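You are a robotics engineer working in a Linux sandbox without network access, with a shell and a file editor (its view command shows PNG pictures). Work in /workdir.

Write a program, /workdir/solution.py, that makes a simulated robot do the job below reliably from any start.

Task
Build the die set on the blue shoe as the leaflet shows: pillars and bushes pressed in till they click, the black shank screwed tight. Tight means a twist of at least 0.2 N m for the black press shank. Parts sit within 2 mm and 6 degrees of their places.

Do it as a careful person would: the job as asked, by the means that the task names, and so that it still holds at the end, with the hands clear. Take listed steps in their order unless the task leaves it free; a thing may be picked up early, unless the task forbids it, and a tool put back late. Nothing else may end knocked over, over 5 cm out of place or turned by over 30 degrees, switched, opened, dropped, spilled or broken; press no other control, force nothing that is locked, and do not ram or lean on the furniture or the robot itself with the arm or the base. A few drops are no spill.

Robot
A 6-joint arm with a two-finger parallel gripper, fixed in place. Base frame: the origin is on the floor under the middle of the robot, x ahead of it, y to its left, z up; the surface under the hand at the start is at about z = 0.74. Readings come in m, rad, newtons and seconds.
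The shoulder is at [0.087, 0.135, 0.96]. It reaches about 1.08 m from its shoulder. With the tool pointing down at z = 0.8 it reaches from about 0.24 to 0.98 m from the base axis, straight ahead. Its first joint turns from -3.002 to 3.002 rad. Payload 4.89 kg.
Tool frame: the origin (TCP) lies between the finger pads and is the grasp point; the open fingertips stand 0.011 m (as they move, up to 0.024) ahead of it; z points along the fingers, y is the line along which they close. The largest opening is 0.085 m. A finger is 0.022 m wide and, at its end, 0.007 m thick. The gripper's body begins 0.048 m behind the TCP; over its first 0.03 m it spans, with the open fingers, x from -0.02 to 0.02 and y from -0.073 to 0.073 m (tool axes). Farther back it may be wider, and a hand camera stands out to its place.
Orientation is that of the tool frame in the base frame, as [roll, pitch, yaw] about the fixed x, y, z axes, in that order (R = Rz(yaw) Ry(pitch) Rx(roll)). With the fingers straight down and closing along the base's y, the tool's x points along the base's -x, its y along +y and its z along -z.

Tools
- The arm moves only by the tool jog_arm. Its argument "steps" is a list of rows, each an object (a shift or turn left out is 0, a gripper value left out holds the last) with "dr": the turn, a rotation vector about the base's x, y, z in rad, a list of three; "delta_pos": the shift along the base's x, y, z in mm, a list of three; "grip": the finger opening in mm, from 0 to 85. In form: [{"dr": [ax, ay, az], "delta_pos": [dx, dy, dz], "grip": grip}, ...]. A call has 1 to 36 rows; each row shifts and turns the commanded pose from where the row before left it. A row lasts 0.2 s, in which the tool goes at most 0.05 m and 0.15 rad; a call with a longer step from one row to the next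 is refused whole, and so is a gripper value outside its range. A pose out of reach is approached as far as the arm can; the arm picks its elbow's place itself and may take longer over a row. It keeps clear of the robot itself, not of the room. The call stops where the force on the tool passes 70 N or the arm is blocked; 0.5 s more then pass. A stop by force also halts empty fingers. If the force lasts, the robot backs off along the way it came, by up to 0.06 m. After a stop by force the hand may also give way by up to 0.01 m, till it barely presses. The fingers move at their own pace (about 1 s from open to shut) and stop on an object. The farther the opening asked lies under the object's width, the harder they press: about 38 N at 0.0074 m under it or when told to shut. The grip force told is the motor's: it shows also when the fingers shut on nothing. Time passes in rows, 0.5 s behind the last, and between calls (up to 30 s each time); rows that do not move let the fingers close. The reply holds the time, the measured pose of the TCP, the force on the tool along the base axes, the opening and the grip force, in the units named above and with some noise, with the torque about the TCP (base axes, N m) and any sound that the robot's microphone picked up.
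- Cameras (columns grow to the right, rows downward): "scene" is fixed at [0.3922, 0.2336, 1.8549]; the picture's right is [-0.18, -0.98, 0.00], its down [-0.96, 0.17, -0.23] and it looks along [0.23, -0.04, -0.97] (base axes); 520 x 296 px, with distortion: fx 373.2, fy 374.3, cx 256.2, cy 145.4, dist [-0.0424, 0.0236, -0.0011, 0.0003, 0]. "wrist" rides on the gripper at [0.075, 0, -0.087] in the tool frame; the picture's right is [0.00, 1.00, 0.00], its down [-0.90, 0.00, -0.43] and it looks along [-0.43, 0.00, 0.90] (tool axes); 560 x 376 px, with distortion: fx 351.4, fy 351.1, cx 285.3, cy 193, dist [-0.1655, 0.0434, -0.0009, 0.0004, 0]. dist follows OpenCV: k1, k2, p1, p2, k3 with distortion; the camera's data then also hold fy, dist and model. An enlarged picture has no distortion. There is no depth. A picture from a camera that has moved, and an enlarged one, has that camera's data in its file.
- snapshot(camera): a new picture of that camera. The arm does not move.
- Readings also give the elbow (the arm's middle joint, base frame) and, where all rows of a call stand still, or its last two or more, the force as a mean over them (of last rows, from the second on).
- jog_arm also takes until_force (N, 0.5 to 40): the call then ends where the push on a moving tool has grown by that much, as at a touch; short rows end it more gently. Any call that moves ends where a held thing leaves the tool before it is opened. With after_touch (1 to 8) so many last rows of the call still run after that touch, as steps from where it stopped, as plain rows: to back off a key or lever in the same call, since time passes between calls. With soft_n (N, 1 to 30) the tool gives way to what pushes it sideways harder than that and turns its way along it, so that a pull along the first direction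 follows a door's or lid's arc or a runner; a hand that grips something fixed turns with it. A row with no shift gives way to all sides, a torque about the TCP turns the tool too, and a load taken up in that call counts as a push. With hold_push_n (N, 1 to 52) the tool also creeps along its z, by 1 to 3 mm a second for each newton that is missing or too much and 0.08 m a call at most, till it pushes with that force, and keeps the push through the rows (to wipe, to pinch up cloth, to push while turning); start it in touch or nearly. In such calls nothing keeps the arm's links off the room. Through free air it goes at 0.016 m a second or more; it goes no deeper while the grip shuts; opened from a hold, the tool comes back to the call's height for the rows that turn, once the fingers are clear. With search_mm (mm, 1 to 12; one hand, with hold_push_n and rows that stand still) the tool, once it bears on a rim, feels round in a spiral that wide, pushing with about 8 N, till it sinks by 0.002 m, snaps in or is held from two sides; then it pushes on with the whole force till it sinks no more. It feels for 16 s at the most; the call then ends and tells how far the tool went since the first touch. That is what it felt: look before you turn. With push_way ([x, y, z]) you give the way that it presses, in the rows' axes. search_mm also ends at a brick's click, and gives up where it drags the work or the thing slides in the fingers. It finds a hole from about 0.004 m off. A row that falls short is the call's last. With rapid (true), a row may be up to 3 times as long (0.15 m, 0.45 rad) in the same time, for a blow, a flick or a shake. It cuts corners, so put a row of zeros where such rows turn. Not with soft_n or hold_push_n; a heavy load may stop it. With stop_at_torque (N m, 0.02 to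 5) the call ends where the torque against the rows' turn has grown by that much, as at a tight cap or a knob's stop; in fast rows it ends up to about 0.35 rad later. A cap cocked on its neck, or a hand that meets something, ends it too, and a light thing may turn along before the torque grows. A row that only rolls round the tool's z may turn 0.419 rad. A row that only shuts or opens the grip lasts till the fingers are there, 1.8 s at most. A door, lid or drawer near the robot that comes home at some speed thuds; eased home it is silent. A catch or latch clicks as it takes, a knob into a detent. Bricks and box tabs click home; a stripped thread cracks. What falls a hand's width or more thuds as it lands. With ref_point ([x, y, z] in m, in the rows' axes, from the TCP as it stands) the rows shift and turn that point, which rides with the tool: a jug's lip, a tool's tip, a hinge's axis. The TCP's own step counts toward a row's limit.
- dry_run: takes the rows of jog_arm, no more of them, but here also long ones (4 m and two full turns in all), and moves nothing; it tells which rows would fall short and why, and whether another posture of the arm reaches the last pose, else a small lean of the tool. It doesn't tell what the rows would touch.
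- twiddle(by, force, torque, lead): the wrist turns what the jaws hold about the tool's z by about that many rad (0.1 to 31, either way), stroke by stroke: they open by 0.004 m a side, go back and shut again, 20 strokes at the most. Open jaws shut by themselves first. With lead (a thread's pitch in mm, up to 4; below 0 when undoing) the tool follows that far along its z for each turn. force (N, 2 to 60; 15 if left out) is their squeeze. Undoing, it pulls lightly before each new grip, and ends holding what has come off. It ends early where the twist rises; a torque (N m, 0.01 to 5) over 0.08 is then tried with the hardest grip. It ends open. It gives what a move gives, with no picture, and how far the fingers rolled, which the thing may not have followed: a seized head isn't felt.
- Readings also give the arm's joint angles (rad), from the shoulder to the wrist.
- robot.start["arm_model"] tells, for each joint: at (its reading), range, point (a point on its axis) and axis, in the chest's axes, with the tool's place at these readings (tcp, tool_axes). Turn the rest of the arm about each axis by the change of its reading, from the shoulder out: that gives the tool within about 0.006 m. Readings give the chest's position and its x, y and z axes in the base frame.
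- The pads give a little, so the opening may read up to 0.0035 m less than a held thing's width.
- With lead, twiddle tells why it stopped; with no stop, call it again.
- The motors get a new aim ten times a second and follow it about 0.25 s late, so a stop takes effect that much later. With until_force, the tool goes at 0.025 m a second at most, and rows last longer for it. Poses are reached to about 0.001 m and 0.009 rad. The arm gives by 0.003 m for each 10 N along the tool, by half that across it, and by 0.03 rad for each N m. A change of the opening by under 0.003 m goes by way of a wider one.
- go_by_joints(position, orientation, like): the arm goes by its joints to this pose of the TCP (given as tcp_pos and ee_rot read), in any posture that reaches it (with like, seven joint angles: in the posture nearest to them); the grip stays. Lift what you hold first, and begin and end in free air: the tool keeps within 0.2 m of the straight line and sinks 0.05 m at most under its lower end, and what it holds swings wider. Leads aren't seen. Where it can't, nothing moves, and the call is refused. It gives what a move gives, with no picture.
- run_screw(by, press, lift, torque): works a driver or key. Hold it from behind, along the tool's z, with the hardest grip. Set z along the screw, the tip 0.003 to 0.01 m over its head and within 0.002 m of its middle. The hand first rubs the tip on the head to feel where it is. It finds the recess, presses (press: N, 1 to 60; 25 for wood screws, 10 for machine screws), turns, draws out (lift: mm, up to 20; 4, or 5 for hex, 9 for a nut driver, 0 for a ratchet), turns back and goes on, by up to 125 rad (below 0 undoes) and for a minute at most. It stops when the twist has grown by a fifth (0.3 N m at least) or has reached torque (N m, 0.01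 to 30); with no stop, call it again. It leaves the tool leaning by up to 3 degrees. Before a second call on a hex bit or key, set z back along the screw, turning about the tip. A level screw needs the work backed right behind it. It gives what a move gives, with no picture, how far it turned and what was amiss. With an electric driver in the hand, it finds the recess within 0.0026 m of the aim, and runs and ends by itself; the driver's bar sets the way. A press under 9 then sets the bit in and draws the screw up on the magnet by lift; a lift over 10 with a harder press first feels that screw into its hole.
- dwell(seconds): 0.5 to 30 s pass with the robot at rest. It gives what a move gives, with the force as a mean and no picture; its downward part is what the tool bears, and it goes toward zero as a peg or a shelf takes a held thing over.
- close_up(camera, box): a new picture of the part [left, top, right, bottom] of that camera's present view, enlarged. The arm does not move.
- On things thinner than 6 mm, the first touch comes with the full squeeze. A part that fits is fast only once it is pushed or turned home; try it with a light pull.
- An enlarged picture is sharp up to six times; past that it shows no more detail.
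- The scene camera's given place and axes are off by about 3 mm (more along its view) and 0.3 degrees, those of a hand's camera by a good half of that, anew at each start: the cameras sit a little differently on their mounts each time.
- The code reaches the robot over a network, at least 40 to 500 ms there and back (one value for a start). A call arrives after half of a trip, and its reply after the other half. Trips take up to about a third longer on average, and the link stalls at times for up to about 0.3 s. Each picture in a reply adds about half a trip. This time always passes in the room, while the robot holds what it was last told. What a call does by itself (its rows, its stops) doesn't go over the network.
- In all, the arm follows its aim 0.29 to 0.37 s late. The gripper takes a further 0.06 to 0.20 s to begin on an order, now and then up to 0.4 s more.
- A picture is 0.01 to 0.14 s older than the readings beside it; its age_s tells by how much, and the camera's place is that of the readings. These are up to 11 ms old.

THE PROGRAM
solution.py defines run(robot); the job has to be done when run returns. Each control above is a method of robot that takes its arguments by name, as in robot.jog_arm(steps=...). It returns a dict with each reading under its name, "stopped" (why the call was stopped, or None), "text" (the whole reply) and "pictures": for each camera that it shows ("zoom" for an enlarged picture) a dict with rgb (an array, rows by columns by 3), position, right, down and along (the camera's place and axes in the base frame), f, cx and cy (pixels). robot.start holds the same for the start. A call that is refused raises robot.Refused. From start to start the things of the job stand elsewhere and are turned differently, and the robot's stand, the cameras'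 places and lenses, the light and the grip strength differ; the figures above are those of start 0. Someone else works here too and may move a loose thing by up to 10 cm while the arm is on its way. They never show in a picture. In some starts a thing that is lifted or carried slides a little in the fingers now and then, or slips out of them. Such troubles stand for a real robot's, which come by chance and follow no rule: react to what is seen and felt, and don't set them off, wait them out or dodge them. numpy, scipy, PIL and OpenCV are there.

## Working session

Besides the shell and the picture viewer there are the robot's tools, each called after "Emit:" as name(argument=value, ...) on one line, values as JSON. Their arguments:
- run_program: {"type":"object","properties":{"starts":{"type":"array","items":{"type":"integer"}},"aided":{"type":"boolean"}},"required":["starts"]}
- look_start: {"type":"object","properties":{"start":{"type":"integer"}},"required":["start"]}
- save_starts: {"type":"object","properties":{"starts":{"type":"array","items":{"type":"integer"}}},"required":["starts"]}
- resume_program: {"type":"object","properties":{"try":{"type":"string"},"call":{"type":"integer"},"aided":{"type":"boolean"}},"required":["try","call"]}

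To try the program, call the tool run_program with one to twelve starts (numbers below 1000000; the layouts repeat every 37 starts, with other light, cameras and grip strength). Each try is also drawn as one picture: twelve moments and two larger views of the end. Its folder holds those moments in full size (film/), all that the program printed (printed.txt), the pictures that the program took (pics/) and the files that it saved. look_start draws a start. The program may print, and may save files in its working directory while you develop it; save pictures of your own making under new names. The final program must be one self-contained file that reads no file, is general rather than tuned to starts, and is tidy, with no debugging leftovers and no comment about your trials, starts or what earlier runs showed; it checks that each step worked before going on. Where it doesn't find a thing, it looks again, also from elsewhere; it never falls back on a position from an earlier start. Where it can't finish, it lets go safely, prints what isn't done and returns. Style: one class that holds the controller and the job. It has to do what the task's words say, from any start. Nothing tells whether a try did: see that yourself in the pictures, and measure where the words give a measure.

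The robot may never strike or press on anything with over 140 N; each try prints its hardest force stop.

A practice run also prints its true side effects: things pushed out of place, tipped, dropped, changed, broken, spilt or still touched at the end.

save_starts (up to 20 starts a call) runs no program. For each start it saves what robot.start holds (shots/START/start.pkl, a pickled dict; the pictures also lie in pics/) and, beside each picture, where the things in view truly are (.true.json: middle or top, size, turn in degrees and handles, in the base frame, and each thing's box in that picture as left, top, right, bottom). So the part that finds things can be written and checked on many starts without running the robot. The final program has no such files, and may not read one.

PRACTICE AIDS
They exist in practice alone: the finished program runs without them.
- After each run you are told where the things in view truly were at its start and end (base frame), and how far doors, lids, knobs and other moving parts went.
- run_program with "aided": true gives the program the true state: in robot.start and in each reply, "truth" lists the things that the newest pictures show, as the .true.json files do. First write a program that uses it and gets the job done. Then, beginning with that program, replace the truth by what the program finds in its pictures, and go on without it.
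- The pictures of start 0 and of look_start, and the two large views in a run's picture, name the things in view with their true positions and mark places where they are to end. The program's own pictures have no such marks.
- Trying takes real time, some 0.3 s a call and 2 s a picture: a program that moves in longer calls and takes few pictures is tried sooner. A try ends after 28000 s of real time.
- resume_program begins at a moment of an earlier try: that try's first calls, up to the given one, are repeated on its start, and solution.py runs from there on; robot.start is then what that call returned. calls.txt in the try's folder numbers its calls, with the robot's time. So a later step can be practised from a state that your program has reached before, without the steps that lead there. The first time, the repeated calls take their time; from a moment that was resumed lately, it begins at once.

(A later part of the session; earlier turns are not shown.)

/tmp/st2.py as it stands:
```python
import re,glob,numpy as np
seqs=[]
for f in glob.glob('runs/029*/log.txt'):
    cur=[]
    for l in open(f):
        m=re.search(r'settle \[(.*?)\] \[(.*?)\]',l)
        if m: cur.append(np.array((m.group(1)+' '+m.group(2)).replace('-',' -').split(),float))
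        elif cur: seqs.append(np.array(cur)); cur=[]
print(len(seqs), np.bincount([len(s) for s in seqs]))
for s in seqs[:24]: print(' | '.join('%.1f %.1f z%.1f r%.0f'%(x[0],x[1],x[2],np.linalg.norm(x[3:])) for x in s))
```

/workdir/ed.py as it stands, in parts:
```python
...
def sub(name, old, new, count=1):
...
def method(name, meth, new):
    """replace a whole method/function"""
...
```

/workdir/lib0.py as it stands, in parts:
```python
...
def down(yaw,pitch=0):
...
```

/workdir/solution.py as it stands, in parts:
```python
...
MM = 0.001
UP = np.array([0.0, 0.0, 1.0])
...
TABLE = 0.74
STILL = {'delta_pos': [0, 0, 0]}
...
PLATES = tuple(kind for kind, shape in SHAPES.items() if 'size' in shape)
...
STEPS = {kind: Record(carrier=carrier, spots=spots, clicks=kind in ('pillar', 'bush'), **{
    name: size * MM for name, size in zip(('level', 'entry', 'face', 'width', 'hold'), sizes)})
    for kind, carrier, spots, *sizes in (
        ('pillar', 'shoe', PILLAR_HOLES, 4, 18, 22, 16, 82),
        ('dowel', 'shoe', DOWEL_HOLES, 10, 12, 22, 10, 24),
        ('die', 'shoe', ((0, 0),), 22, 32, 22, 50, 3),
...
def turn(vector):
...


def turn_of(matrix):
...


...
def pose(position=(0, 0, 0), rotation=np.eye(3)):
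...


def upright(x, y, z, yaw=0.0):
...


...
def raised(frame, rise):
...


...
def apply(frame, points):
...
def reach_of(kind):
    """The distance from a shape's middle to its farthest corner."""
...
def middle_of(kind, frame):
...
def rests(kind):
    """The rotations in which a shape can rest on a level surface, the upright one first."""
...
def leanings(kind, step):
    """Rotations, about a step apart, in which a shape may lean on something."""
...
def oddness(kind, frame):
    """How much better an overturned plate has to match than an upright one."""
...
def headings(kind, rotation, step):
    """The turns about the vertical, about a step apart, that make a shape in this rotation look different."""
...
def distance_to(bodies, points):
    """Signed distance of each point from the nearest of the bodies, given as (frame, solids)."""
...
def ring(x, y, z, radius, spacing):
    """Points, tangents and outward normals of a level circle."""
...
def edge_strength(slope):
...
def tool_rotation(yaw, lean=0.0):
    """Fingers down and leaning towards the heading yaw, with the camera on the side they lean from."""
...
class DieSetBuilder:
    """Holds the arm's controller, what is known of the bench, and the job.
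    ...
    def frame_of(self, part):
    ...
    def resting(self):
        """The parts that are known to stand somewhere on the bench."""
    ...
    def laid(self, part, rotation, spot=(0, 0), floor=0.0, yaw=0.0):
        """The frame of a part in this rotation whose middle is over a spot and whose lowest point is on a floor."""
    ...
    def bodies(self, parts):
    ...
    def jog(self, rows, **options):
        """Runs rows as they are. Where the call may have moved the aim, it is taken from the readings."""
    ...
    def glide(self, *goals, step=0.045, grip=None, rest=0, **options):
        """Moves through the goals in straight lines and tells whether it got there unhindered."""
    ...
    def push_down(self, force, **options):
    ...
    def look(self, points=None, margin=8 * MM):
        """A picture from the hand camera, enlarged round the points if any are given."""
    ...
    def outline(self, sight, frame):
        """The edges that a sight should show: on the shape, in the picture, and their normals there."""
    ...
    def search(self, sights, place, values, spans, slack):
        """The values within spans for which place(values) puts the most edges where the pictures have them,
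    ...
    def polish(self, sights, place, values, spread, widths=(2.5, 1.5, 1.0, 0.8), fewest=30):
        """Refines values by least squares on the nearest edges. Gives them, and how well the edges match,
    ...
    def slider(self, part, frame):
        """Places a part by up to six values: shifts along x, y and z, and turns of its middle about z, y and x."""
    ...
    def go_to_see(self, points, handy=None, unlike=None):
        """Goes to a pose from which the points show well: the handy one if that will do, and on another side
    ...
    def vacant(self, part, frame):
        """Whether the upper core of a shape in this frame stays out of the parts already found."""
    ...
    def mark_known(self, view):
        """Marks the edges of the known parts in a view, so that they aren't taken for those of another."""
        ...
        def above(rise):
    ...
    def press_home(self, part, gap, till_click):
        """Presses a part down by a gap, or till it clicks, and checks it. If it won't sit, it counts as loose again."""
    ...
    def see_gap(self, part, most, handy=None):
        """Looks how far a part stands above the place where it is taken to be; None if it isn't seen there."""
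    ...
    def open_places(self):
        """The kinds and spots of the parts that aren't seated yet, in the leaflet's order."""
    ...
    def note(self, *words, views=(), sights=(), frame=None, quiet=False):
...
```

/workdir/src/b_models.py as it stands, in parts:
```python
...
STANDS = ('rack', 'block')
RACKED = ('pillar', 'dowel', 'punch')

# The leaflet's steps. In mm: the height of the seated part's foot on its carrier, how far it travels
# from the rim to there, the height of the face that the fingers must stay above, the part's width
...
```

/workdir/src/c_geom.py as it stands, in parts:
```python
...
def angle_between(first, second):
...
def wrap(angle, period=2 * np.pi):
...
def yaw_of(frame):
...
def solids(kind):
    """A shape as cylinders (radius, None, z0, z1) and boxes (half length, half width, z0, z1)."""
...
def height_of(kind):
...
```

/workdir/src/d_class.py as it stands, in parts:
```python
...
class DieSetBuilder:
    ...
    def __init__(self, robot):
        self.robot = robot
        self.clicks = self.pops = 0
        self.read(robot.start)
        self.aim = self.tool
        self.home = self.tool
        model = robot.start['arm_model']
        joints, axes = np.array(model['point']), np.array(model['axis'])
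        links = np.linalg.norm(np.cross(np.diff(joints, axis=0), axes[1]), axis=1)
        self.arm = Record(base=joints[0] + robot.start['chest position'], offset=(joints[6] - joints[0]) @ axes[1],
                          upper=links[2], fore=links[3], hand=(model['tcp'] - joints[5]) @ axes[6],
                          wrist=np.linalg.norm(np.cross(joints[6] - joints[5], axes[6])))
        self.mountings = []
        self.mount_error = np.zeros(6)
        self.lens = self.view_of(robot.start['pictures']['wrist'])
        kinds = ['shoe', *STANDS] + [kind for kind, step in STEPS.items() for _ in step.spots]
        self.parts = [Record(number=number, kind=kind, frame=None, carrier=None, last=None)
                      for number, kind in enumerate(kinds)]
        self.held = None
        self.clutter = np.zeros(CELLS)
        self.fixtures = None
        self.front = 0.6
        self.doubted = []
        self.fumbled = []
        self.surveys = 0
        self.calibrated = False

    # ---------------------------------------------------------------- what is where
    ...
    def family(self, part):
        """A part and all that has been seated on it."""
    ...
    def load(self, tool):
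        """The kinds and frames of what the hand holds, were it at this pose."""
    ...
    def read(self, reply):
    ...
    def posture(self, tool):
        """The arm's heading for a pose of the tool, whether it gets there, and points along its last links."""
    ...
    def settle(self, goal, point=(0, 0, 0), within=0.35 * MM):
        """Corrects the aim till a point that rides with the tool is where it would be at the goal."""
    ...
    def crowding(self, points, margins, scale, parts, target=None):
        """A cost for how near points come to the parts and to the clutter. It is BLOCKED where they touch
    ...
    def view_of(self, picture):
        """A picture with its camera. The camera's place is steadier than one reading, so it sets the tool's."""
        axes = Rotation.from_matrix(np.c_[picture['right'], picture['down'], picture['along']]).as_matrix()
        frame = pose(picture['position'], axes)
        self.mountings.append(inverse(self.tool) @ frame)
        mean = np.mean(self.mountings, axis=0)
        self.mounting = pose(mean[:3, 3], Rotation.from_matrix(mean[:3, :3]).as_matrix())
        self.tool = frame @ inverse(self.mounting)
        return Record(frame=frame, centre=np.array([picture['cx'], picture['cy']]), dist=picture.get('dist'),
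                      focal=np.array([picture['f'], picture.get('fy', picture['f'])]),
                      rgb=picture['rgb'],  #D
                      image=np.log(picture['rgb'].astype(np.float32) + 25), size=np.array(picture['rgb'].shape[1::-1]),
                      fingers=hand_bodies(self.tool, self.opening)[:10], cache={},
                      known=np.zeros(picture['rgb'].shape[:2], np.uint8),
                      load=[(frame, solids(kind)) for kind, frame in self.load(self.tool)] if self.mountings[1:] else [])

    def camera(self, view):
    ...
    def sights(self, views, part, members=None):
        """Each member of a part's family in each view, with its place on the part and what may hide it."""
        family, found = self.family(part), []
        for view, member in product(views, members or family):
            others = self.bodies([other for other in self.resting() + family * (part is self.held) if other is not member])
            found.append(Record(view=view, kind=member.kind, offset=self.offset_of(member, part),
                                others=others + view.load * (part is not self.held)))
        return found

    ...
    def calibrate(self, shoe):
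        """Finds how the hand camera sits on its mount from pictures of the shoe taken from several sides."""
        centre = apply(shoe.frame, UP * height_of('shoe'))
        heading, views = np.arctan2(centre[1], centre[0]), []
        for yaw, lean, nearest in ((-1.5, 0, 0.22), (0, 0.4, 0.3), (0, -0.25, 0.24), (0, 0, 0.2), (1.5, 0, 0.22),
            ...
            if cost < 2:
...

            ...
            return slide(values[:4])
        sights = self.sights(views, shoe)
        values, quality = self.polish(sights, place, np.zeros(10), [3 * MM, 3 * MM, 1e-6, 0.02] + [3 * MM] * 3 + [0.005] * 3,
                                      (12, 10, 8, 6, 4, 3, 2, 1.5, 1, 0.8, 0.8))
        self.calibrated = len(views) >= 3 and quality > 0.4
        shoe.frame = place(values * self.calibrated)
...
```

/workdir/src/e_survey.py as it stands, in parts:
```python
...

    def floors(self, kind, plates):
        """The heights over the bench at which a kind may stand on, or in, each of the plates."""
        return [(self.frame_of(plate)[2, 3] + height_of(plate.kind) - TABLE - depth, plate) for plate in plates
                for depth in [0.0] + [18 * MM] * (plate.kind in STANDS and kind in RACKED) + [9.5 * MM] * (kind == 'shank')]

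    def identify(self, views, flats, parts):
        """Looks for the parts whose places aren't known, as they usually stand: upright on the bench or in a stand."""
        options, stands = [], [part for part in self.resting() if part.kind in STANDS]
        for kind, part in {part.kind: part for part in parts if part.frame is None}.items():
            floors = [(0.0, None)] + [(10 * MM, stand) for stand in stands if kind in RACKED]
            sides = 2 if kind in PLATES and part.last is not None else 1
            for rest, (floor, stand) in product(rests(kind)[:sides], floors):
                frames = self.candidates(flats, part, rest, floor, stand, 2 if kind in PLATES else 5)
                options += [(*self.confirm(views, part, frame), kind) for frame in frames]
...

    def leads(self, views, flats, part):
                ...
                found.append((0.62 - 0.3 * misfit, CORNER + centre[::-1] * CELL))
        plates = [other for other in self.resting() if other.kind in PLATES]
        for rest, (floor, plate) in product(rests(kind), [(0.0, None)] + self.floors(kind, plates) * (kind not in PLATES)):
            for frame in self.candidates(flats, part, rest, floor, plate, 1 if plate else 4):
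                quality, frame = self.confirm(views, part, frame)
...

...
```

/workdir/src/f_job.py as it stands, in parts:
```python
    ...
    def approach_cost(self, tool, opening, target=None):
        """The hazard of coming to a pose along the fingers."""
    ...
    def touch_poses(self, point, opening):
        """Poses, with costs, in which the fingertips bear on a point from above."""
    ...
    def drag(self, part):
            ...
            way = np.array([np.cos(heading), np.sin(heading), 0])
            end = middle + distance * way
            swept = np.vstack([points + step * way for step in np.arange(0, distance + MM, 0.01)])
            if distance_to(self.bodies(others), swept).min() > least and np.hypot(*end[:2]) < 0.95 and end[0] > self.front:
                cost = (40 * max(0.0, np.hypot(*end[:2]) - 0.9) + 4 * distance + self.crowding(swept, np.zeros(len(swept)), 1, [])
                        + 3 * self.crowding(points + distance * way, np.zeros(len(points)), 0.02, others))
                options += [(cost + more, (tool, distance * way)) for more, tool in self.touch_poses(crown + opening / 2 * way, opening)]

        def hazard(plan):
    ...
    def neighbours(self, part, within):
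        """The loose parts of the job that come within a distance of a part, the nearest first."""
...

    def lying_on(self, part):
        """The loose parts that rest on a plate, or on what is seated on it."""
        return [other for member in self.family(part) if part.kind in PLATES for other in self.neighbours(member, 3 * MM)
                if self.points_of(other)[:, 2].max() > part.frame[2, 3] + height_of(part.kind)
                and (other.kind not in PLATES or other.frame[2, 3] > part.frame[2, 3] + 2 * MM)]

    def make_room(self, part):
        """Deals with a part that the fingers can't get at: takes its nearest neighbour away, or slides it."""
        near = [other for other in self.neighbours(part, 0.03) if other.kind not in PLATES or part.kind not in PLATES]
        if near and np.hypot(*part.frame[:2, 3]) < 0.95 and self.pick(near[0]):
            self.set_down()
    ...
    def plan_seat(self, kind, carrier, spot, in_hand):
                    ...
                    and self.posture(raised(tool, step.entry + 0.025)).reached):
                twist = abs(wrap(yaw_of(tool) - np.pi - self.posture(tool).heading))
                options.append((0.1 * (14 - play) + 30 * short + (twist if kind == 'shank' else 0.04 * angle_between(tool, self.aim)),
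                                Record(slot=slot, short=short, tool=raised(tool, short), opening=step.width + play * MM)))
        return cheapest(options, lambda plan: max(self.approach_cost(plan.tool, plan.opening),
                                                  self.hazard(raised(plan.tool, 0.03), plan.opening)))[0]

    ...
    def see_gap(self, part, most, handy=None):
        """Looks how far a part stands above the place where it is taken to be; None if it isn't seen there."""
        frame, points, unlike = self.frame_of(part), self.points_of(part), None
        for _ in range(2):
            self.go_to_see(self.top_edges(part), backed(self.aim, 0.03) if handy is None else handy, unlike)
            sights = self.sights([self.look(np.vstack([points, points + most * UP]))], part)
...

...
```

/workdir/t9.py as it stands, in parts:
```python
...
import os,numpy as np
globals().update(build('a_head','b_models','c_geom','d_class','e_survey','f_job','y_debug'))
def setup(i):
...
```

```bash
cd /workdir && python3 /tmp/st2.py
```

```text
29 [ 0  0  4  5  1  2  5  0 12]
-2.2 2.8 z1.3 r2 | -0.8 -0.1 z-0.2 r2 | 0.5 0.2 z-0.3 r2 | 0.6 0.2 z-0.2 r2 | 0.1 -0.5 z-0.4 r2 | 0.6 0.1 z-0.0 r2 | 0.2 -0.6 z0.7 r2 | -0.7 0.0 z-0.1 r2
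-0.1 1.3 z2.4 r5 | -0.7 -0.9 z0.5 r7 | 0.5 0.1 z0.1 r3 | 0.5 0.1 z0.3 r2 | 0.5 0.1 z0.3 r2 | 0.4 0.1 z0.3 r2 | 0.4 0.1 z0.3 r2 | -0.5 0.1 z-0.5 r2
-0.9 0.1 z0.0 r5 | 0.1 0.2 z0.3 r5
0.5 0.9 z0.4 r7 | 0.4 -0.4 z-0.2 r7 | 0.1 0.4 z0.3 r7 | -0.6 0.2 z0.3 r5 | 0.1 0.3 z-0.3 r6 | -0.2 0.4 z-0.1 r7 | 0.9 0.1 z0.1 r5 | 0.0 -0.9 z0.3 r9
-0.1 -0.6 z3.1 r5 | -0.2 0.9 z1.2 r4 | -0.8 0.0 z0.5 r4 | 0.2 -0.6 z-0.4 r5 | -0.5 0.2 z0.1 r5 | 0.4 -0.2 z-0.4 r5 | 0.4 0.1 z0.5 r4 | -1.1 0.0 z-0.1 r4
-1.5 -0.6 z0.2 r5 | -0.3 -0.4 z0.4 r7 | -0.7 -0.1 z0.3 r4 | 1.0 -0.1 z-0.2 r3 | 0.1 0.8 z0.1 r3 | -0.1 -0.2 z0.0 r3
0.3 0.3 z2.0 r2 | -0.3 0.5 z0.6 r2 | -0.3 0.4 z0.6 r2 | -0.3 0.4 z0.7 r2 | -0.2 0.5 z-0.3 r2 | 0.5 -0.0 z-0.0 r2 | -0.5 0.5 z0.1 r2 | 0.4 -0.1 z-0.9 r2
0.4 -1.2 z2.2 r4 | -0.1 -0.7 z0.5 r4 | 0.4 0.7 z-0.7 r11 | -0.4 0.9 z0.5 r6 | -1.0 0.0 z0.7 r4 | 0.6 0.0 z-0.0 r4 | -0.1 -0.3 z0.3 r7 | -0.1 -0.3 z0.4 r6
-0.2 -1.1 z1.0 r6 | -0.2 0.1 z-0.0 r6 | -0.1 0.1 z0.3 r6 | -0.1 0.1 z0.3 r6 | 0.6 -0.5 z0.4 r6 | -0.2 0.0 z0.5 r4
0.9 1.7 z2.1 r5 | -0.1 -0.2 z0.7 r4
-0.7 -0.3 z0.3 r3 | 0.9 -0.3 z0.7 r2 | -0.2 0.5 z0.3 r3 | -0.5 -0.3 z-0.2 r3 | -0.2 0.4 z0.2 r2 | 0.6 -0.2 z-0.9 r3 | -0.4 0.3 z-0.2 r3 | -0.5 0.3 z0.3 r3
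0.0 -0.2 z4.0 r3 | -0.2 -0.4 z1.5 r3 | -0.2 -0.1 z-0.1 r3
1.2 0.8 z2.3 r5 | -0.4 0.2 z0.2 r4 | -0.4 0.1 z0.2 r3 | -0.4 0.1 z0.2 r3 | 0.3 -0.4 z0.8 r4 | 0.3 -0.4 z-0.1 r3 | -0.2 0.4 z-0.4 r3 | -0.1 0.2 z-0.1 r3
-0.5 1.4 z0.7 r7 | -0.0 -0.2 z-0.2 r9 | -0.1 -0.2 z0.1 r2
-0.4 0.7 z2.6 r8 | -0.1 0.0 z0.5 r9 | 0.1 0.3 z0.6 r5
-1.2 0.5 z-0.3 r3 | -0.1 -0.4 z0.0 r3 | 0.2 0.8 z-0.6 r3 | 0.9 0.6 z0.3 r3 | -0.4 -0.4 z0.6 r3 | -0.4 -0.2 z0.0 r3 | 0.2 0.8 z-0.8 r3 | -0.2 -0.4 z0.1 r3
0.4 0.3 z3.0 r2 | -0.2 -0.5 z0.7 r1 | 0.7 0.1 z-0.2 r1 | -0.2 -0.5 z0.3 r1 | -0.2 -0.5 z0.3 r1 | 0.2 -0.1 z-0.6 r1
0.8 -1.5 z2.9 r9 | -1.0 -0.8 z0.9 r4 | 0.5 0.0 z-0.1 r4 | 0.5 0.1 z-0.3 r4 | -0.2 0.8 z0.8 r4 | -0.1 -0.7 z0.7 r4 | -0.1 -0.6 z0.3 r4 | -0.6 1.0 z-0.5 r4
0.5 -0.4 z0.8 r6 | -1.0 -0.3 z0.9 r7 | -0.8 -0.3 z0.5 r4 | 0.8 0.3 z-0.2 r9 | -0.4 -0.4 z0.2 r6 | -0.2 -0.5 z-0.3 r5 | -0.3 -0.5 z-0.0 r4 | 0.9 -0.1 z0.3 r8
-0.0 0.9 z2.9 r10 | 1.1 0.2 z1.4 r4 | -0.7 -0.3 z-0.0 r5 | -0.0 0.4 z0.2 r4 | 0.1 0.2 z-0.1 r4
-1.4 1.1 z0.2 r9 | 0.0 1.4 z0.6 r3 | 0.2 -0.3 z0.1 r2 | 0.2 -0.2 z0.1 r2
-0.0 0.3 z0.4 r7 | -0.1 0.3 z0.2 r4
0.1 -0.1 z3.5 r2 | 0.5 0.9 z0.9 r1 | -0.1 -0.0 z0.3 r2
0.0 0.8 z2.3 r6 | 0.1 0.8 z0.4 r5 | -0.1 -0.7 z0.0 r9 | -0.1 0.6 z-0.2 r8 | -0.1 -0.9 z-0.7 r8 | 0.1 0.3 z-0.8 r6
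```

```bash
cd /workdir && ./mk && cat > /tmp/settle_tail.py <<'EOF'


def run(robot):
    b = DieSetBuilder(robot)
    rng = np.random.default_rng(1)
    out = []
    for trial in range(22):
        goal = pose((rng.uniform(0.6, 0.85), rng.uniform(-0.3, 0.2), 0.97), tool_rotation(rng.uniform(-1.2, 1.2), rng.choice([0, 0, 0.3])))
        point = np.array([0, 0, 0.05])
        for g, gain in enumerate((0, 0.3, 0.5, 0.8)):
            b.glide(pose(rng.uniform(-0.05, 0.05, 3) * (1, 1, 0) + UP * 0.05) @ goal @ upright(0, 0, 0, rng.uniform(-.4, .4)), raised(goal, 0.02), rest=1)
            b.glide(goal, step=0.008)
            for k in range(8):
                miss = apply(goal, point) - apply(b.tool, point)
                twist = turn_of(goal[:3, :3] @ b.tool[:3, :3].T)
                out.append([trial, gain, k, *miss / MM, *twist / MM])
                twist *= np.linalg.norm(twist) > 0.004
                shift = np.clip(miss - np.cross(twist, b.tool[:3, :3] @ point), -3 * MM, 3 * MM)
                gg = 0.8 if gain and (np.linalg.norm(miss) > 1.5 * MM) else gain
                b.glide(pose(b.aim[:3, 3] + gg * shift, turn(gg * twist) @ b.aim[:3, :3]))
    np.save('settle.npy', out)
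EOF
cat /tmp/settle_tail.py >> solution.py
```

```text
1844 solution.py
```

Emit:
run_program(starts=[37], aided=true)

```text
start 37: the program ran to its end; ended at 1239 s after 880 calls; force stops 0; side effects: none; picture: runs/030_start37/film.png
truly, at the start (base frame, m): blue die shoe middle [0.595, 0.167, 0.751], turned -104.0 degrees; steel dowel middle [0.81, 0.384, 0.772], turned -66.0 degrees; steel dowel middle [0.828, 0.344, 0.772], turned -66.0 degrees; black die plate middle [0.756, 0.198, 0.747], turned 11.0 degrees; brass stripper plate middle [0.484, 0.395, 0.746], turned 42.0 degrees; aluminium top shoe middle [0.562, -0.197, 0.749], turned 115.0 degrees; round die insert middle [0.825, -0.078, 0.747], turned -104.0 degrees; green die spring middle [0.444, 0.497, 0.765], turned -54.0 degrees; headed punch middle [0.472, 0.042, 0.765], turned 124.0 degrees; round die insert middle [0.675, -0.21, 0.747], turned -166.0 degrees; green die spring middle [0.572, 0.561, 0.765], turned -50.0 degrees; headed punch middle [0.852, -0.153, 0.765], turned -177.0 degrees; guide pillar middle [0.773, 0.468, 0.806], turned -66.0 degrees; guide pillar middle [0.792, 0.426, 0.806], turned -66.0 degrees; bronze guide bush middle [0.575, 0.024, 0.753], turned 80.0 degrees; bronze guide bush middle [0.83, -0.296, 0.753], turned 168.0 degrees
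truly, at the end (base frame, m): blue die shoe middle [0.595, 0.167, 0.751], turned -104.0 degrees; steel dowel middle [0.81, 0.384, 0.772], turned -66.0 degrees; steel dowel middle [0.828, 0.344, 0.772], turned -66.0 degrees; black die plate middle [0.756, 0.198, 0.747], turned 11.0 degrees; brass stripper plate middle [0.484, 0.395, 0.746], turned 42.0 degrees; aluminium top shoe middle [0.562, -0.197, 0.749], turned 115.0 degrees; round die insert middle [0.825, -0.078, 0.747], turned -104.0 degrees; green die spring middle [0.444, 0.497, 0.765], turned -54.0 degrees; headed punch middle [0.472, 0.042, 0.765], turned 124.0 degrees; green die spring middle [0.572, 0.561, 0.765], turned -50.0 degrees; headed punch middle [0.852, -0.153, 0.765], turned -177.0 degrees; guide pillar middle [0.773, 0.468, 0.806], turned -66.0 degrees; guide pillar middle [0.792, 0.426, 0.806], turned -66.0 degrees; bronze guide bush middle [0.575, 0.024, 0.753], turned 80.0 degrees; bronze guide bush middle [0.83, -0.296, 0.753], turned 168.0 degrees; black press shank middle [0.765, 0.088, 0.766], turned 75.0 degrees
```

```bash
cd /workdir && python3 -c "
import numpy as np
a=np.load('runs/030_start37/settle.npy').reshape(22,4,8,9)
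np.set_printoptions(precision=2,suppress=True,linewidth=150)
for g in range(4):
    m=np.hypot(a[:,g,:,3],a[:,g,:,4]); r=np.linalg.norm(a[:,g,:,6:],axis=-1)
    print('gain',a[0,g,0,1],'mean xy',m.mean(0),'z',abs(a[:,g,:,5]).mean(0),'r',r.mean(0))
    for thr in (0.35,0.45): print('   reached',thr,(np.minimum.accumulate(m,1)<thr).mean(0))
"

```

```text
gain 0.0 mean xy [1.9  1.9  1.9  1.91 1.9  1.9  1.9  1.9 ] z [3.71 3.62 3.63 3.64 3.64 3.64 3.64 3.63] r [5.79 5.85 5.85 5.85 5.85 5.85 5.85 5.85]
   reached 0.35 [0. 0. 0. 0. 0. 0. 0. 0.]
   reached 0.45 [0. 0. 0. 0. 0. 0. 0. 0.]
gain 0.3 mean xy [1.7  0.73 0.68 0.59 0.55 0.46 0.54 0.58] z [4.04 2.26 0.9  0.46 0.32 0.31 0.38 0.39] r [5.02 4.4  5.14 5.04 4.78 4.54 4.85 5.16]
   reached 0.35 [0.05 0.09 0.27 0.36 0.36 0.45 0.45 0.45]
   reached 0.45 [0.05 0.09 0.32 0.36 0.36 0.5  0.5  0.5 ]
gain 0.5 mean xy [1.94 0.75 0.63 0.57 0.67 0.6  0.63 0.56] z [3.92 2.21 0.87 0.36 0.31 0.32 0.39 0.4 ] r [6.03 4.94 5.01 4.95 4.5  5.11 5.31 4.43]
   reached 0.35 [0.   0.18 0.32 0.5  0.5  0.55 0.59 0.64]
   reached 0.45 [0.   0.41 0.59 0.77 0.82 0.82 0.86 0.91]
gain 0.8 mean xy [1.87 0.73 0.61 0.53 0.59 0.59 0.51 0.59] z [4.09 2.17 0.8  0.37 0.39 0.31 0.41 0.34] r [5.31 5.71 5.29 5.02 5.31 5.55 5.64 5.  ]
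   reached 0.35 [0.   0.09 0.36 0.5  0.55 0.59 0.64 0.64]
   reached 0.45 [0.05 0.27 0.5  0.64 0.64 0.73 0.77 0.77]
```

```bash
cd /workdir && PYTHONPATH=. python3 - <<'EOF'
from ed import sub
import inspect, ed
print(inspect.getsource(ed))
EOF
```

```text
"""usage: from ed import sub; sub('f_job', old, new)"""
def sub(name, old, new, count=1):
    p = f'/workdir/src/{name}.py'
    s = open(p).read()
    assert s.count(old) >= 1, ('missing', name, old[:80])
    assert count != 1 or s.count(old) == 1, ('ambiguous', name, old[:80])
    open(p, 'w').write(s.replace(old, new))
def method(name, meth, new):
    """replace a whole method/function"""
    import re
    p = f'/workdir/src/{name}.py'
    s = open(p).read()
    m = re.search(r'^( *)def %s\(' % meth, s, re.M)
    assert m, meth
    ind = m.group(1)
    rest = s[m.end():]
    n = re.search(r'\n\n+(?= {0,%d}(def |@|# ---|class ))' % len(ind), rest)
    end = m.end() + (n.start() if n else len(rest.rstrip('\n')))
    new = new.strip('\n')
    if not new:
        s = s[:m.start()] + s[end:].lstrip('\n')
    else:
        s = s[:m.start()] + new + s[end:]
    open(p, 'w').write(s)
```

```bash
cd /workdir && cp -r src old/src_030 && PYTHONPATH=. python3 - <<'EOF'
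from ed import sub, method
method('d_class', 'settle', '''
    def settle(self, goal, point=(0, 0, 0), within=0.35 * MM):
        """Corrects the aim till a point that rides with the tool is where it would be at the goal.
        The joints stick and slip, so it asks for less with each attempt."""
        for leeway in np.linspace(1, 2, 10):
            miss = apply(goal, point) - apply(self.tool, point)
            twist = turn_of(goal[:3, :3] @ self.tool[:3, :3].T)
            if max(np.hypot(*miss[:2]) / within, abs(miss[2]) / (0.8 * MM), np.linalg.norm(twist) / 0.006) < leeway:
                break
            twist *= np.linalg.norm(twist) > 0.004
            shift = np.clip(miss - np.cross(twist, self.tool[:3, :3] @ point), -3 * MM, 3 * MM)
            gain = 0.8 if np.linalg.norm(miss) > 1.5 * MM else 0.6
            self.glide(pose(self.aim[:3, 3] + gain * shift, turn(gain * twist) @ self.aim[:3, :3]))
''')
sub('c_geom', '''    for sign in (-1, 1):
        beside = cv2.remap(size, u + sign * np.cos(angle), v + sign * np.sin(angle), cv2.INTER_LINEAR)
        u_peak = size >= beside if sign < 0 else u_peak & (size > beside)
    return np.where(u_peak, edge_strength(size), 0).astype(np.float32), angle
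''', '''    ahead, behind = (cv2.remap(size, u + sign * np.cos(angle), v + sign * np.sin(angle), cv2.INTER_LINEAR)
                     for sign in (1, -1))
    return np.where((size > ahead) & (size >= behind), edge_strength(size), 0).astype(np.float32), angle
''')
method('e_survey', 'examine', '''
    def fits_near(self, part, views, spot, floors, leaning):
        """Qualities and frames of a missing part's best fits near a spot, as it may rest or lean on the floors."""
        kind, reach, sights = part.kind, reach_of(part.kind), self.sights(views, part)
        unhidden = [Record(**{**vars(sight), 'others': []}) for sight in sights]
        slack = 0.8 * MM + reach / 50
        step, give, rough, fits = 2.5 * slack / reach, 2 * MM if leaning else 1e-6, [], []
        for floor, rotation in product(floors, leanings(kind, step) if leaning else rests(kind)):
            for yaw in headings(kind, rotation, step):
                place = self.slider(part, self.laid(part, rotation, spot, TABLE + floor, yaw))
                values, score = self.search(unhidden, place, np.zeros(2), [(0.022, 1.5 * slack)] * 2, slack)
                rough.append((score, place(values)))
        spread = np.array([2 * MM, 2 * MM, give, 2 * MM / reach, give / reach, give / reach])
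        for frame in islice((frame for _, frame in best_first(rough) if self.vacant(part, frame)), 8):
            place = self.slider(part, frame)
            values, quality = self.polish(sights, place, np.zeros(6), spread, (6, 5, 4, 3, 2, 1.5, 1))
            shown, whole = (self.points_shown(group, place(values)) for group in (sights, unhidden))
            quality *= min(1, 2 * shown / max(whole, 1))
            fits.append((quality - 0.04 * leaning - oddness(kind, frame), place(values)))
        best = max(fits, key=lambda fit: fit[0], default=(0, np.eye(4)))  #D
        self.note('examine', kind, spot[:2] / MM, 'lean' if leaning else 'rest', best[0], middle_of(kind, best[1]) / MM, np.degrees(np.arccos(best[1][2, 2].round(6))), views=views * int(best[0] > 0.3), sights=sights, frame=best[1])  #D
        return fits

    def examine(self, part, spot):
        """Looks for a missing part at a spot, from two sides. Tells whether it is there."""
        reach, views = reach_of(part.kind), []
        plates = [other for other in self.resting() if other.kind in PLATES and self.overhang(other, spot) < 0.02]
        floors = {0.0} | {round(floor, 4) for floor, _ in self.floors(part.kind, plates)}
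        area = np.vstack([ring(*spot[:2], TABLE + floor + MM, radius, 0.01)[0]
                          for floor, radius in product((0, max(floors)), (reach / 2, reach + 0.015))])
        for _ in range(2):
            self.go_to_see(area, unlike=self.aim if views else None)
            views.append(self.look(area))
            self.mark_known(views[-1])
        fits = [(0.42, None)] + self.fits_near(part, views, spot, floors, leaning=False)
        if best_first(fits)[0][0] <= 0.5:
            fits += self.fits_near(part, views, spot, floors, leaning=True)
        part.frame = best_first(fits)[0][1]
        return part.frame is not None
''')
sub('c_geom', '''def cheapest(options, surcharge):''', '''def best_first(rated):
    """Tuples that begin with a rating, from the highest rating down."""
    return sorted(rated, key=lambda entry: -entry[0])


def cheapest(options, surcharge):''')
sub('c_geom', '''def apply(frame, points):''', '''def is_upright(frame):
    return frame[2, 2] > 0.99


def apply(frame, points):''')
sub('d_class', '''    def load(self, tool):''', '''    def overhang(self, plate, spot):
        """How far a spot lies outside a plate, seen from above."""
        return distance_to(self.bodies([plate]), np.array([[*spot[:2], self.frame_of(plate)[2, 3] + MM]]))[0]

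    def load(self, tool):''')
sub('e_survey', '''            below = np.array([[*spot, self.frame_of(support)[2, 3] + MM]]) if support else None
            if self.vacant(part, frame) and (not support or distance_to(self.bodies([support]), below) < 6 * MM):
''', '''            if self.vacant(part, frame) and (support is None or self.overhang(support, spot) < 6 * MM):
''')
sub('d_class', '''    def edges_near(self, view, outline, reach):''', '''    def points_shown(self, sights, frame):
        return sum(len(self.outline(sight, frame @ sight.offset).local) for sight in sights)

    def edges_near(self, view, outline, reach):''')
sub('e_survey', "sorted(options, key=lambda option: -option[0])", "best_first(options)")
sub('e_survey', "sorted(found, key=lambda lead: -lead[0])", "best_first(found)")
sub('e_survey', '''        quality = self.polish(sights, self.slider(part, frame), np.zeros(4), (MM, MM, MM, 0.01), (6, 4, 3, 2, 1.5, 1))[1]
        shown = sum(len(self.outline(sight, frame @ sight.offset).local) for sight in sights)
        self.note('expect', part.kind, quality, shown, views=[view], sights=sights, frame=frame, quiet=quality > 0.45)  #D
        if shown > 60 and quality < 0.22:''', '''        place = self.slider(part, frame)
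        quality = self.polish(sights, place, np.zeros(4), (MM, MM, MM, 0.01), (6, 4, 3, 2, 1.5, 1))[1]
        self.note('expect', part.kind, quality, self.points_shown(sights, frame), views=[view], sights=sights, frame=frame, quiet=quality > 0.45)  #D
        if quality < 0.22 and self.points_shown(sights, frame) > 60:''')
sub('e_survey', "counts = np.array([len(self.outline(sight, frame).local) for sight in sights])", "counts = np.array([self.points_shown([sight], frame) for sight in sights])")

method('f_job', 'claim_stray', '''
    def claim_stray(self, part, near=None):
        """Looks whether a missing part has fallen into one of its places, or into the one near a point.
        If so, and if its turn has come, presses it home."""
        step, places = STEPS[part.kind], self.open_places()
        carriers = [other for other in self.resting() if other.kind == step.carrier]
        for carrier, spot in product(carriers, [spot for kind, spot in places if kind == part.kind]):
            slot, gap = upright(*np.multiply(spot, MM), step.level), None
            if near is None or np.linalg.norm((self.frame_of(carrier) @ slot)[:2, 3] - near[:2]) < 0.015:
                part.frame, part.carrier = slot, carrier
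                with suppress(Setback):
                    gap = self.see_gap(part, step.entry)
            if gap is None:
                part.frame, part.carrier = None, None
                continue
            if part.kind == places[0][0] and part.kind != 'shank':
                self.press_home(part, gap + 2 * MM, step.clicks)
            else:
                self.count_loose(part, gap)
            return
''')
sub('d_class', '''    def points_of(self, part):''', '''    def count_loose(self, part, rise):
        """Notes that a part is not seated after all, but stands this much higher."""
        part.frame, part.carrier = raised(self.frame_of(part), rise), None

    def points_of(self, part):''')
sub('f_job', "part.frame, part.carrier = raised(self.frame_of(part), seen), None", "self.count_loose(part, seen)")
sub('f_job', "part.frame, part.carrier = raised(self.frame_of(part), step.entry / 2), None", "self.count_loose(part, step.entry / 2)")
sub('f_job', "elif carrier.carrier is None and carrier.kind == 'top' and carrier.frame[2, 2] < 0.99:", "elif carrier.kind in STEPS and not is_upright(self.frame_of(carrier)):")
sub('f_job', "standing, options = kind in PLATES or frame[2, 2] > 0.99, []", "standing, options = kind in PLATES or is_upright(frame), []")
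sub('f_job', "level = all(self.frame_of(part)[2, 2] > 0.99 for part in self.resting() if part.carrier)", "level = all(is_upright(self.frame_of(part)) for part in self.resting() if part.carrier)")
sub('d_class', '''    def push_down(self, force, **options):
        self.jog([STILL] * 8, hold_push_n=force, push_way=[0, 0, -1], **options)
''', '''    def push_down(self, force, shifts=np.zeros((8, 3)), **options):
        """Bears down with a force, while making the shifts."""
        rows = [{'delta_pos': (shift / MM).tolist()} for shift in shifts]
        self.jog(rows, hold_push_n=force, push_way=[0, 0, -1], **options)
''')
sub('f_job', '''        for way in ((-1, 0), (0, 1), (1, 0), (0, -1)):
            if self.tool[2, 3] - tool[2, 3] > 5 * MM:
                self.jog([{'delta_pos': [sign * way[0], sign * way[1], 0]} for sign in [1] * 4 + [-1] * 4],
                         hold_push_n=4, push_way=[0, 0, -1])
''', '''        for shift in MM * np.array(((-1, 0, 0), (0, 1, 0), (1, 0, 0), (0, -1, 0))):
            if self.tool[2, 3] - tool[2, 3] > 5 * MM:
                self.push_down(4, [shift] * 4 + [-shift] * 4)
''')
sub('f_job', "self.jog([{'delta_pos': (plan[1] / count / MM).tolist()}] * count, hold_push_n=force, push_way=[0, 0, -1])", "self.push_down(force, [plan[1] / count] * count)")
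EOF
./mk; grep -v '#D$' solution.py | awk 'length>120{print NR": "$0}'; python3 -m pyflakes --version
```

```text
1865 solution.py
197:     heights = (np.outer(np.sin(tilts), radius) - np.outer(np.cos(tilts), z - np.average(middles, weights=volumes))).max(1)
698:                       load=[(frame, solids(kind)) for kind, frame in self.load(self.tool)] if self.mountings[1:] else [])
738:             others = self.bodies([other for other in self.resting() + family * (part is self.held) if other is not member])
801:                 total += view.cache[pixels][channels[chunk, None], spots[:, 1], spots[:, 0]].sum(0) / 255 - 0.3 * len(chunk)
904:         values, quality = self.polish(sights, place, np.zeros(10), [3 * MM, 3 * MM, 1e-6, 0.02] + [3 * MM] * 3 + [0.005] * 3,
924:         field = 2 * cv2.GaussianBlur(np.dstack([np.cos(2 * angle), np.sin(2 * angle)]) * strength[..., None], (0, 0), 0.8)
1034:                 for depth in [0.0] + [18 * MM] * (plate.kind in STANDS and kind in RACKED) + [9.5 * MM] * (kind == 'shank')]
1061:         for rest, (floor, plate) in product(rests(kind), [(0.0, None)] + self.floors(kind, plates) * (kind not in PLATES)):
1353:         spots = np.array([(x, y, TABLE + 5 * MM) for x, y in product(np.arange(self.front, 0.85, 0.02), np.arange(-0.5, 0.5, 0.02))
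1422:             if distance_to(self.bodies(others), swept).min() > least and np.hypot(*end[:2]) < 0.95 and end[0] > self.front:
1423:                 cost = (40 * max(0.0, np.hypot(*end[:2]) - 0.9) + 4 * distance + self.crowding(swept, np.zeros(len(swept)), 1, [])
1425:                 options += [(cost + more, (tool, distance * way)) for more, tool in self.touch_poses(crown + opening / 2 * way, opening)]
1457:         return [other for member in self.family(part) if part.kind in PLATES for other in self.neighbours(member, 3 * MM)
1483:                 options.append((0.1 * (14 - play) + 30 * short + (twist if kind == 'shank' else 0.04 * angle_between(tool, self.aim)),
1484:                                 Record(slot=slot, short=short, tool=raised(tool, short), opening=step.width + play * MM)))
1557:             self.glide(raised(self.aim, plan.short - self.gap(carrier, plan) - 3 * MM), step=0.004, until_force=force / 2)
1604:         tool = cheapest(self.touch_poses(top, opening), lambda tool: self.approach_cost(raised(tool, 4 * MM), opening))[0]
1625:                 fits.append(self.polish(sights, place, np.r_[values, 0, 0, 0], (0.3 * MM, 0.3 * MM, 2 * MM, 0.005, 0.003, 0.003)))
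1793:         extra = [l for l in r['text'].split('\n') if not l.startswith(('clock', 'tcp_pos', 'ee_rot', 'force', 'mean force', 'moment', 'opening', 'grip_force', 'joint', 'elbow', 'chest', 'stops so'))]
1794:         extra = [l.replace("the force on the tool changed by as much as was asked; the commanded pose now lies on the row's line, as far along as the tool got", 'TOUCH') for l in extra]
1802:             for u, v in ((apply(self.frame_of(part), skin(solids(part.kind), 2 * MM))[:, :2] - CORNER) / CELL).astype(int):
1811:         text = ' '.join(np.array2string(w, precision=1, suppress_small=True) if isinstance(w, np.ndarray) else f'{w:.2f}' if isinstance(w, float) else str(w) for w in words)
python3.13: No module named pyflakes
```

```bash
cd /workdir && PYTHONPATH=. python3 - <<'EOF'
from ed import sub, method
sub('c_geom', '''    heights = (np.outer(np.sin(tilts), radius) - np.outer(np.cos(tilts), z - np.average(middles, weights=volumes))).max(1)
''', '''    balance = np.average(middles, weights=volumes)
    heights = (np.outer(np.sin(tilts), radius) - np.outer(np.cos(tilts), z - balance)).max(1)
''')
sub('d_class', '''                      known=np.zeros(picture['rgb'].shape[:2], np.uint8),
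                      load=[(frame, solids(kind)) for kind, frame in self.load(self.tool)] if self.mountings[1:] else [])
''', '''                      known=np.zeros(picture['rgb'].shape[:2], np.uint8),
                      load=[(at, solids(kind)) for kind, at in self.load(self.tool)])
''')
sub('d_class', '''        self.mountings = []
        self.mount_error = np.zeros(6)
        self.lens = self.view_of(robot.start['pictures']['wrist'])
        kinds = ['shoe', *STANDS] + [kind for kind, step in STEPS.items() for _ in step.spots]
        self.parts = [Record(number=number, kind=kind, frame=None, carrier=None, last=None)
                      for number, kind in enumerate(kinds)]
        self.held = None
''', '''        kinds = ['shoe', *STANDS] + [kind for kind, step in STEPS.items() for _ in step.spots]
        self.parts = [Record(kind=kind, frame=None, carrier=None, last=None) for kind in kinds]
        self.held = None
        self.mountings = []
        self.mount_error = np.zeros(6)
        self.calibrated = False
        self.lens = self.view_of(robot.start['pictures']['wrist'])
''')
sub('d_class', '''        self.surveys = 0
        self.calibrated = False
''', '''        self.surveys = 0
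''')
sub('d_class', '''        family, found = self.family(part), []
        for view, member in product(views, members or family):
            others = self.bodies([other for other in self.resting() + family * (part is self.held) if other is not member])
''', '''        family, found = self.family(part), []
        present = self.resting() + family * (part is self.held)
        for view, member in product(views, members or family):
            others = self.bodies([other for other in present if other is not member])
''')
sub('d_class', '''                total += view.cache[pixels][channels[chunk, None], spots[:, 1], spots[:, 0]].sum(0) / 255 - 0.3 * len(chunk)
''', '''                fits = view.cache[pixels][channels[chunk, None], spots[:, 1], spots[:, 0]]
                total += fits.sum(0) / 255 - 0.3 * len(chunk)
''')
sub('d_class', '''        sights = self.sights(views, shoe)
        values, quality = self.polish(sights, place, np.zeros(10), [3 * MM, 3 * MM, 1e-6, 0.02] + [3 * MM] * 3 + [0.005] * 3,
                                      (12, 10, 8, 6, 4, 3, 2, 1.5, 1, 0.8, 0.8))
''', '''        sights, spread = self.sights(views, shoe), [3 * MM, 3 * MM, 1e-6, 0.02] + [3 * MM] * 3 + [0.005] * 3
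        values, quality = self.polish(sights, place, np.zeros(10), spread, (12, 10, 8, 6, 4, 3, 2, 1.5, 1, 0.8, 0.8))
''')
sub('e_survey', '''        field = 2 * cv2.GaussianBlur(np.dstack([np.cos(2 * angle), np.sin(2 * angle)]) * strength[..., None], (0, 0), 0.8)
''', '''        field = np.dstack([np.cos(2 * angle), np.sin(2 * angle)]) * strength[..., None]
        field = 2 * cv2.GaussianBlur(field, (0, 0), 0.8)
''')
method('e_survey', 'floors', '''
    def floors(self, kind, plates):
        """The heights over the bench at which a kind may stand on each of the plates, or in a hole of it."""
        found = []
        for plate in plates:
            top = self.frame_of(plate)[2, 3] + height_of(plate.kind) - TABLE
            found.append((top, plate))
            if kind == 'shank':
                found.append((top - STEPS[kind].entry, plate))
            elif kind in RACKED and plate.kind in STANDS:
                found.append((RACK_FLOOR, plate))
        return found
''')
sub('e_survey', "[(10 * MM, stand) for stand in stands if kind in RACKED]", "[(RACK_FLOOR, stand) for stand in stands if kind in RACKED]")
sub('b_models', "RACKED = ('pillar', 'dowel', 'punch')\n", "RACKED = ('pillar', 'dowel', 'punch')\nRACK_FLOOR = 10 * MM\n")
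sub('e_survey', '''        plates = [other for other in self.resting() if other.kind in PLATES]
        for rest, (floor, plate) in product(rests(kind), [(0.0, None)] + self.floors(kind, plates) * (kind not in PLATES)):
''', '''        plates = [other for other in self.resting() if other.kind in PLATES and kind not in PLATES]
        for rest, (floor, plate) in product(rests(kind), [(0.0, None)] + self.floors(kind, plates)):
''')
sub('f_job', '''        spots = np.array([(x, y, TABLE + 5 * MM) for x, y in product(np.arange(self.front, 0.85, 0.02), np.arange(-0.5, 0.5, 0.02))
                          if 0.55 < np.hypot(x, y) < 0.85])
''', '''        grid = product(np.arange(self.front, 0.85, 0.02), np.arange(-0.5, 0.5, 0.02))
        spots = np.array([(x, y, TABLE + 5 * MM) for x, y in grid if 0.55 < np.hypot(x, y) < 0.85])
''')
sub('f_job', '''            end = middle + distance * way
            swept = np.vstack([points + step * way for step in np.arange(0, distance + MM, 0.01)])
            if distance_to(self.bodies(others), swept).min() > least and np.hypot(*end[:2]) < 0.95 and end[0] > self.front:
                cost = (40 * max(0.0, np.hypot(*end[:2]) - 0.9) + 4 * distance + self.crowding(swept, np.zeros(len(swept)), 1, [])
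                        + 3 * self.crowding(points + distance * way, np.zeros(len(points)), 0.02, others))
                options += [(cost + more, (tool, distance * way)) for more, tool in self.touch_poses(crown + opening / 2 * way, opening)]
''', '''            x, y, _ = middle + distance * way
            swept = np.vstack([points + step * way for step in np.arange(0, distance + MM, 0.01)])
            if x > self.front and np.hypot(x, y) < 0.95 and distance_to(self.bodies(others), swept).min() > least:
                cost = (40 * max(0.0, np.hypot(x, y) - 0.9) + 4 * distance
                        + self.crowding(swept, np.zeros(len(swept)), 1, [])
                        + 3 * self.crowding(points + distance * way, np.zeros(len(points)), 0.02, others))
                options += [(cost + more, (tool, distance * way))
                            for more, tool in self.touch_poses(crown + opening / 2 * way, opening)]
''')
method('f_job', 'lying_on', '''
    def lying_on(self, part):
        """The loose parts that rest on a plate, or on what is seated on it."""
        if part.kind not in PLATES:
            return []
        foot = part.frame[2, 3]
        return [other for member in self.family(part) for other in self.neighbours(member, 3 * MM)
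                if self.points_of(other)[:, 2].max() > foot + height_of(part.kind)
                and (other.kind not in PLATES or other.frame[2, 3] > foot + 2 * MM)]
''')
sub('f_job', '''                twist = abs(wrap(yaw_of(tool) - np.pi - self.posture(tool).heading))
                options.append((0.1 * (14 - play) + 30 * short + (twist if kind == 'shank' else 0.04 * angle_between(tool, self.aim)),
                                Record(slot=slot, short=short, tool=raised(tool, short), opening=step.width + play * MM)))
''', '''                roll = abs(wrap(yaw_of(tool) - np.pi - self.posture(tool).heading))
                detour = roll if kind == 'shank' else 0.04 * angle_between(tool, self.aim)
                plan = Record(slot=slot, short=short, tool=raised(tool, short), opening=step.width + play * MM)
                options.append((0.1 * (14 - play) + 30 * short + detour, plan))
''')
sub('f_job', '''            self.glide(raised(self.aim, plan.short - self.gap(carrier, plan) - 3 * MM), step=0.004, until_force=force / 2)
''', '''            depth = self.gap(carrier, plan) - plan.short + 3 * MM
            self.glide(raised(self.aim, -depth), step=0.004, until_force=force / 2)
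''')
sub('f_job', '''        tool = cheapest(self.touch_poses(top, opening), lambda tool: self.approach_cost(raised(tool, 4 * MM), opening))[0]
''', '''        options = self.touch_poses(top, opening)
        tool = cheapest(options, lambda tool: self.approach_cost(raised(tool, 4 * MM), opening))[0]
''')
sub('f_job', '''                fits.append(self.polish(sights, place, np.r_[values, 0, 0, 0], (0.3 * MM, 0.3 * MM, 2 * MM, 0.005, 0.003, 0.003)))
''', '''                fits.append(self.polish(sights, place, np.r_[values, 0, 0, 0], spread))
''')
sub('f_job', '''        frame, points, unlike = self.frame_of(part), self.points_of(part), None
''', '''        frame, points, unlike = self.frame_of(part), self.points_of(part), None
        spread = (0.3 * MM, 0.3 * MM, 2 * MM, 0.005, 0.003, 0.003)
''')
EOF
cat > mkfinal <<'EOF'
#!/bin/bash
cd /workdir; cat src/{a_head,b_models,c_geom,d_class,e_survey,f_job,z_tail}.py | grep -v '#D$' > ${1:-solution.py}; python3 -m py_compile ${1:-solution.py}; wc -l ${1:-solution.py}; awk 'length>120{print NR": "$0}' ${1:-solution.py}
python3 - ${1:-solution.py} <<'PY'
import ast,sys,re,collections
src=open(sys.argv[1]).read(); t=ast.parse(src)
words=collections.Counter(re.findall(r'\w+',src))
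for n in ast.walk(t):
    if isinstance(n,(ast.FunctionDef,ast.ClassDef)) and words[n.name]<2: print('unused def',n.name)
    if isinstance(n,ast.alias) and words[n.asname or n.name]<2: print('unused import',n.name)
    if isinstance(n,ast.FunctionDef):
        st={x.id for x in ast.walk(n) if isinstance(x,ast.Name) and isinstance(x.ctx,ast.Store)}|{a.arg for a in n.args.args}
        ld={x.id for x in ast.walk(n) if isinstance(x,ast.Name) and isinstance(x.ctx,ast.Load)}
        if st-ld-{'_','self'}: print('unused local',n.name,st-ld-{'_','self'})
st={x.attr for x in ast.walk(t) if isinstance(x,ast.Attribute) and isinstance(x.ctx,ast.Store)}|{k.arg for x in ast.walk(t) if isinstance(x,ast.Call) and getattr(x.func,'id','')=='Record' for k in x.keywords if k.arg}
ld={x.attr for x in ast.walk(t) if isinstance(x,ast.Attribute) and isinstance(x.ctx,ast.Load)}
print('attrs never read',st-ld)
import builtins
names={x.id for x in ast.walk(t) if isinstance(x,ast.Name) and isinstance(x.ctx,ast.Load)}
defs={x.id for x in ast.walk(t) if isinstance(x,ast.Name) and isinstance(x.ctx,ast.Store)}|{x.name for x in ast.walk(t) if isinstance(x,(ast.FunctionDef,ast.ClassDef,ast.ExceptHandler))}|{x.arg for x in ast.walk(t) if isinstance(x,ast.arg)}|{(x.asname or x.name) for x in ast.walk(t) if isinstance(x,ast.alias)}
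print('undefined',names-defs-set(dir(builtins)))
selfattrs={x.attr for x in ast.walk(t) if isinstance(x,ast.Attribute) and getattr(x.value,'id','')=='self'}
print('self attrs undefined',selfattrs-st-{x.name for x in ast.walk(t) if isinstance(x,ast.FunctionDef)})
PY
EOF
chmod +x mkfinal; ./mkfinal /tmp/final.py; grep -n "number" src/*.py
```

```text
1812 /tmp/final.py
unused def __init__
attrs never read set()
undefined set()
self attrs undefined set()
```

```bash
cd /workdir && ./mk && cp solution.py old/sol_031.py
```

```text
1884 solution.py
```

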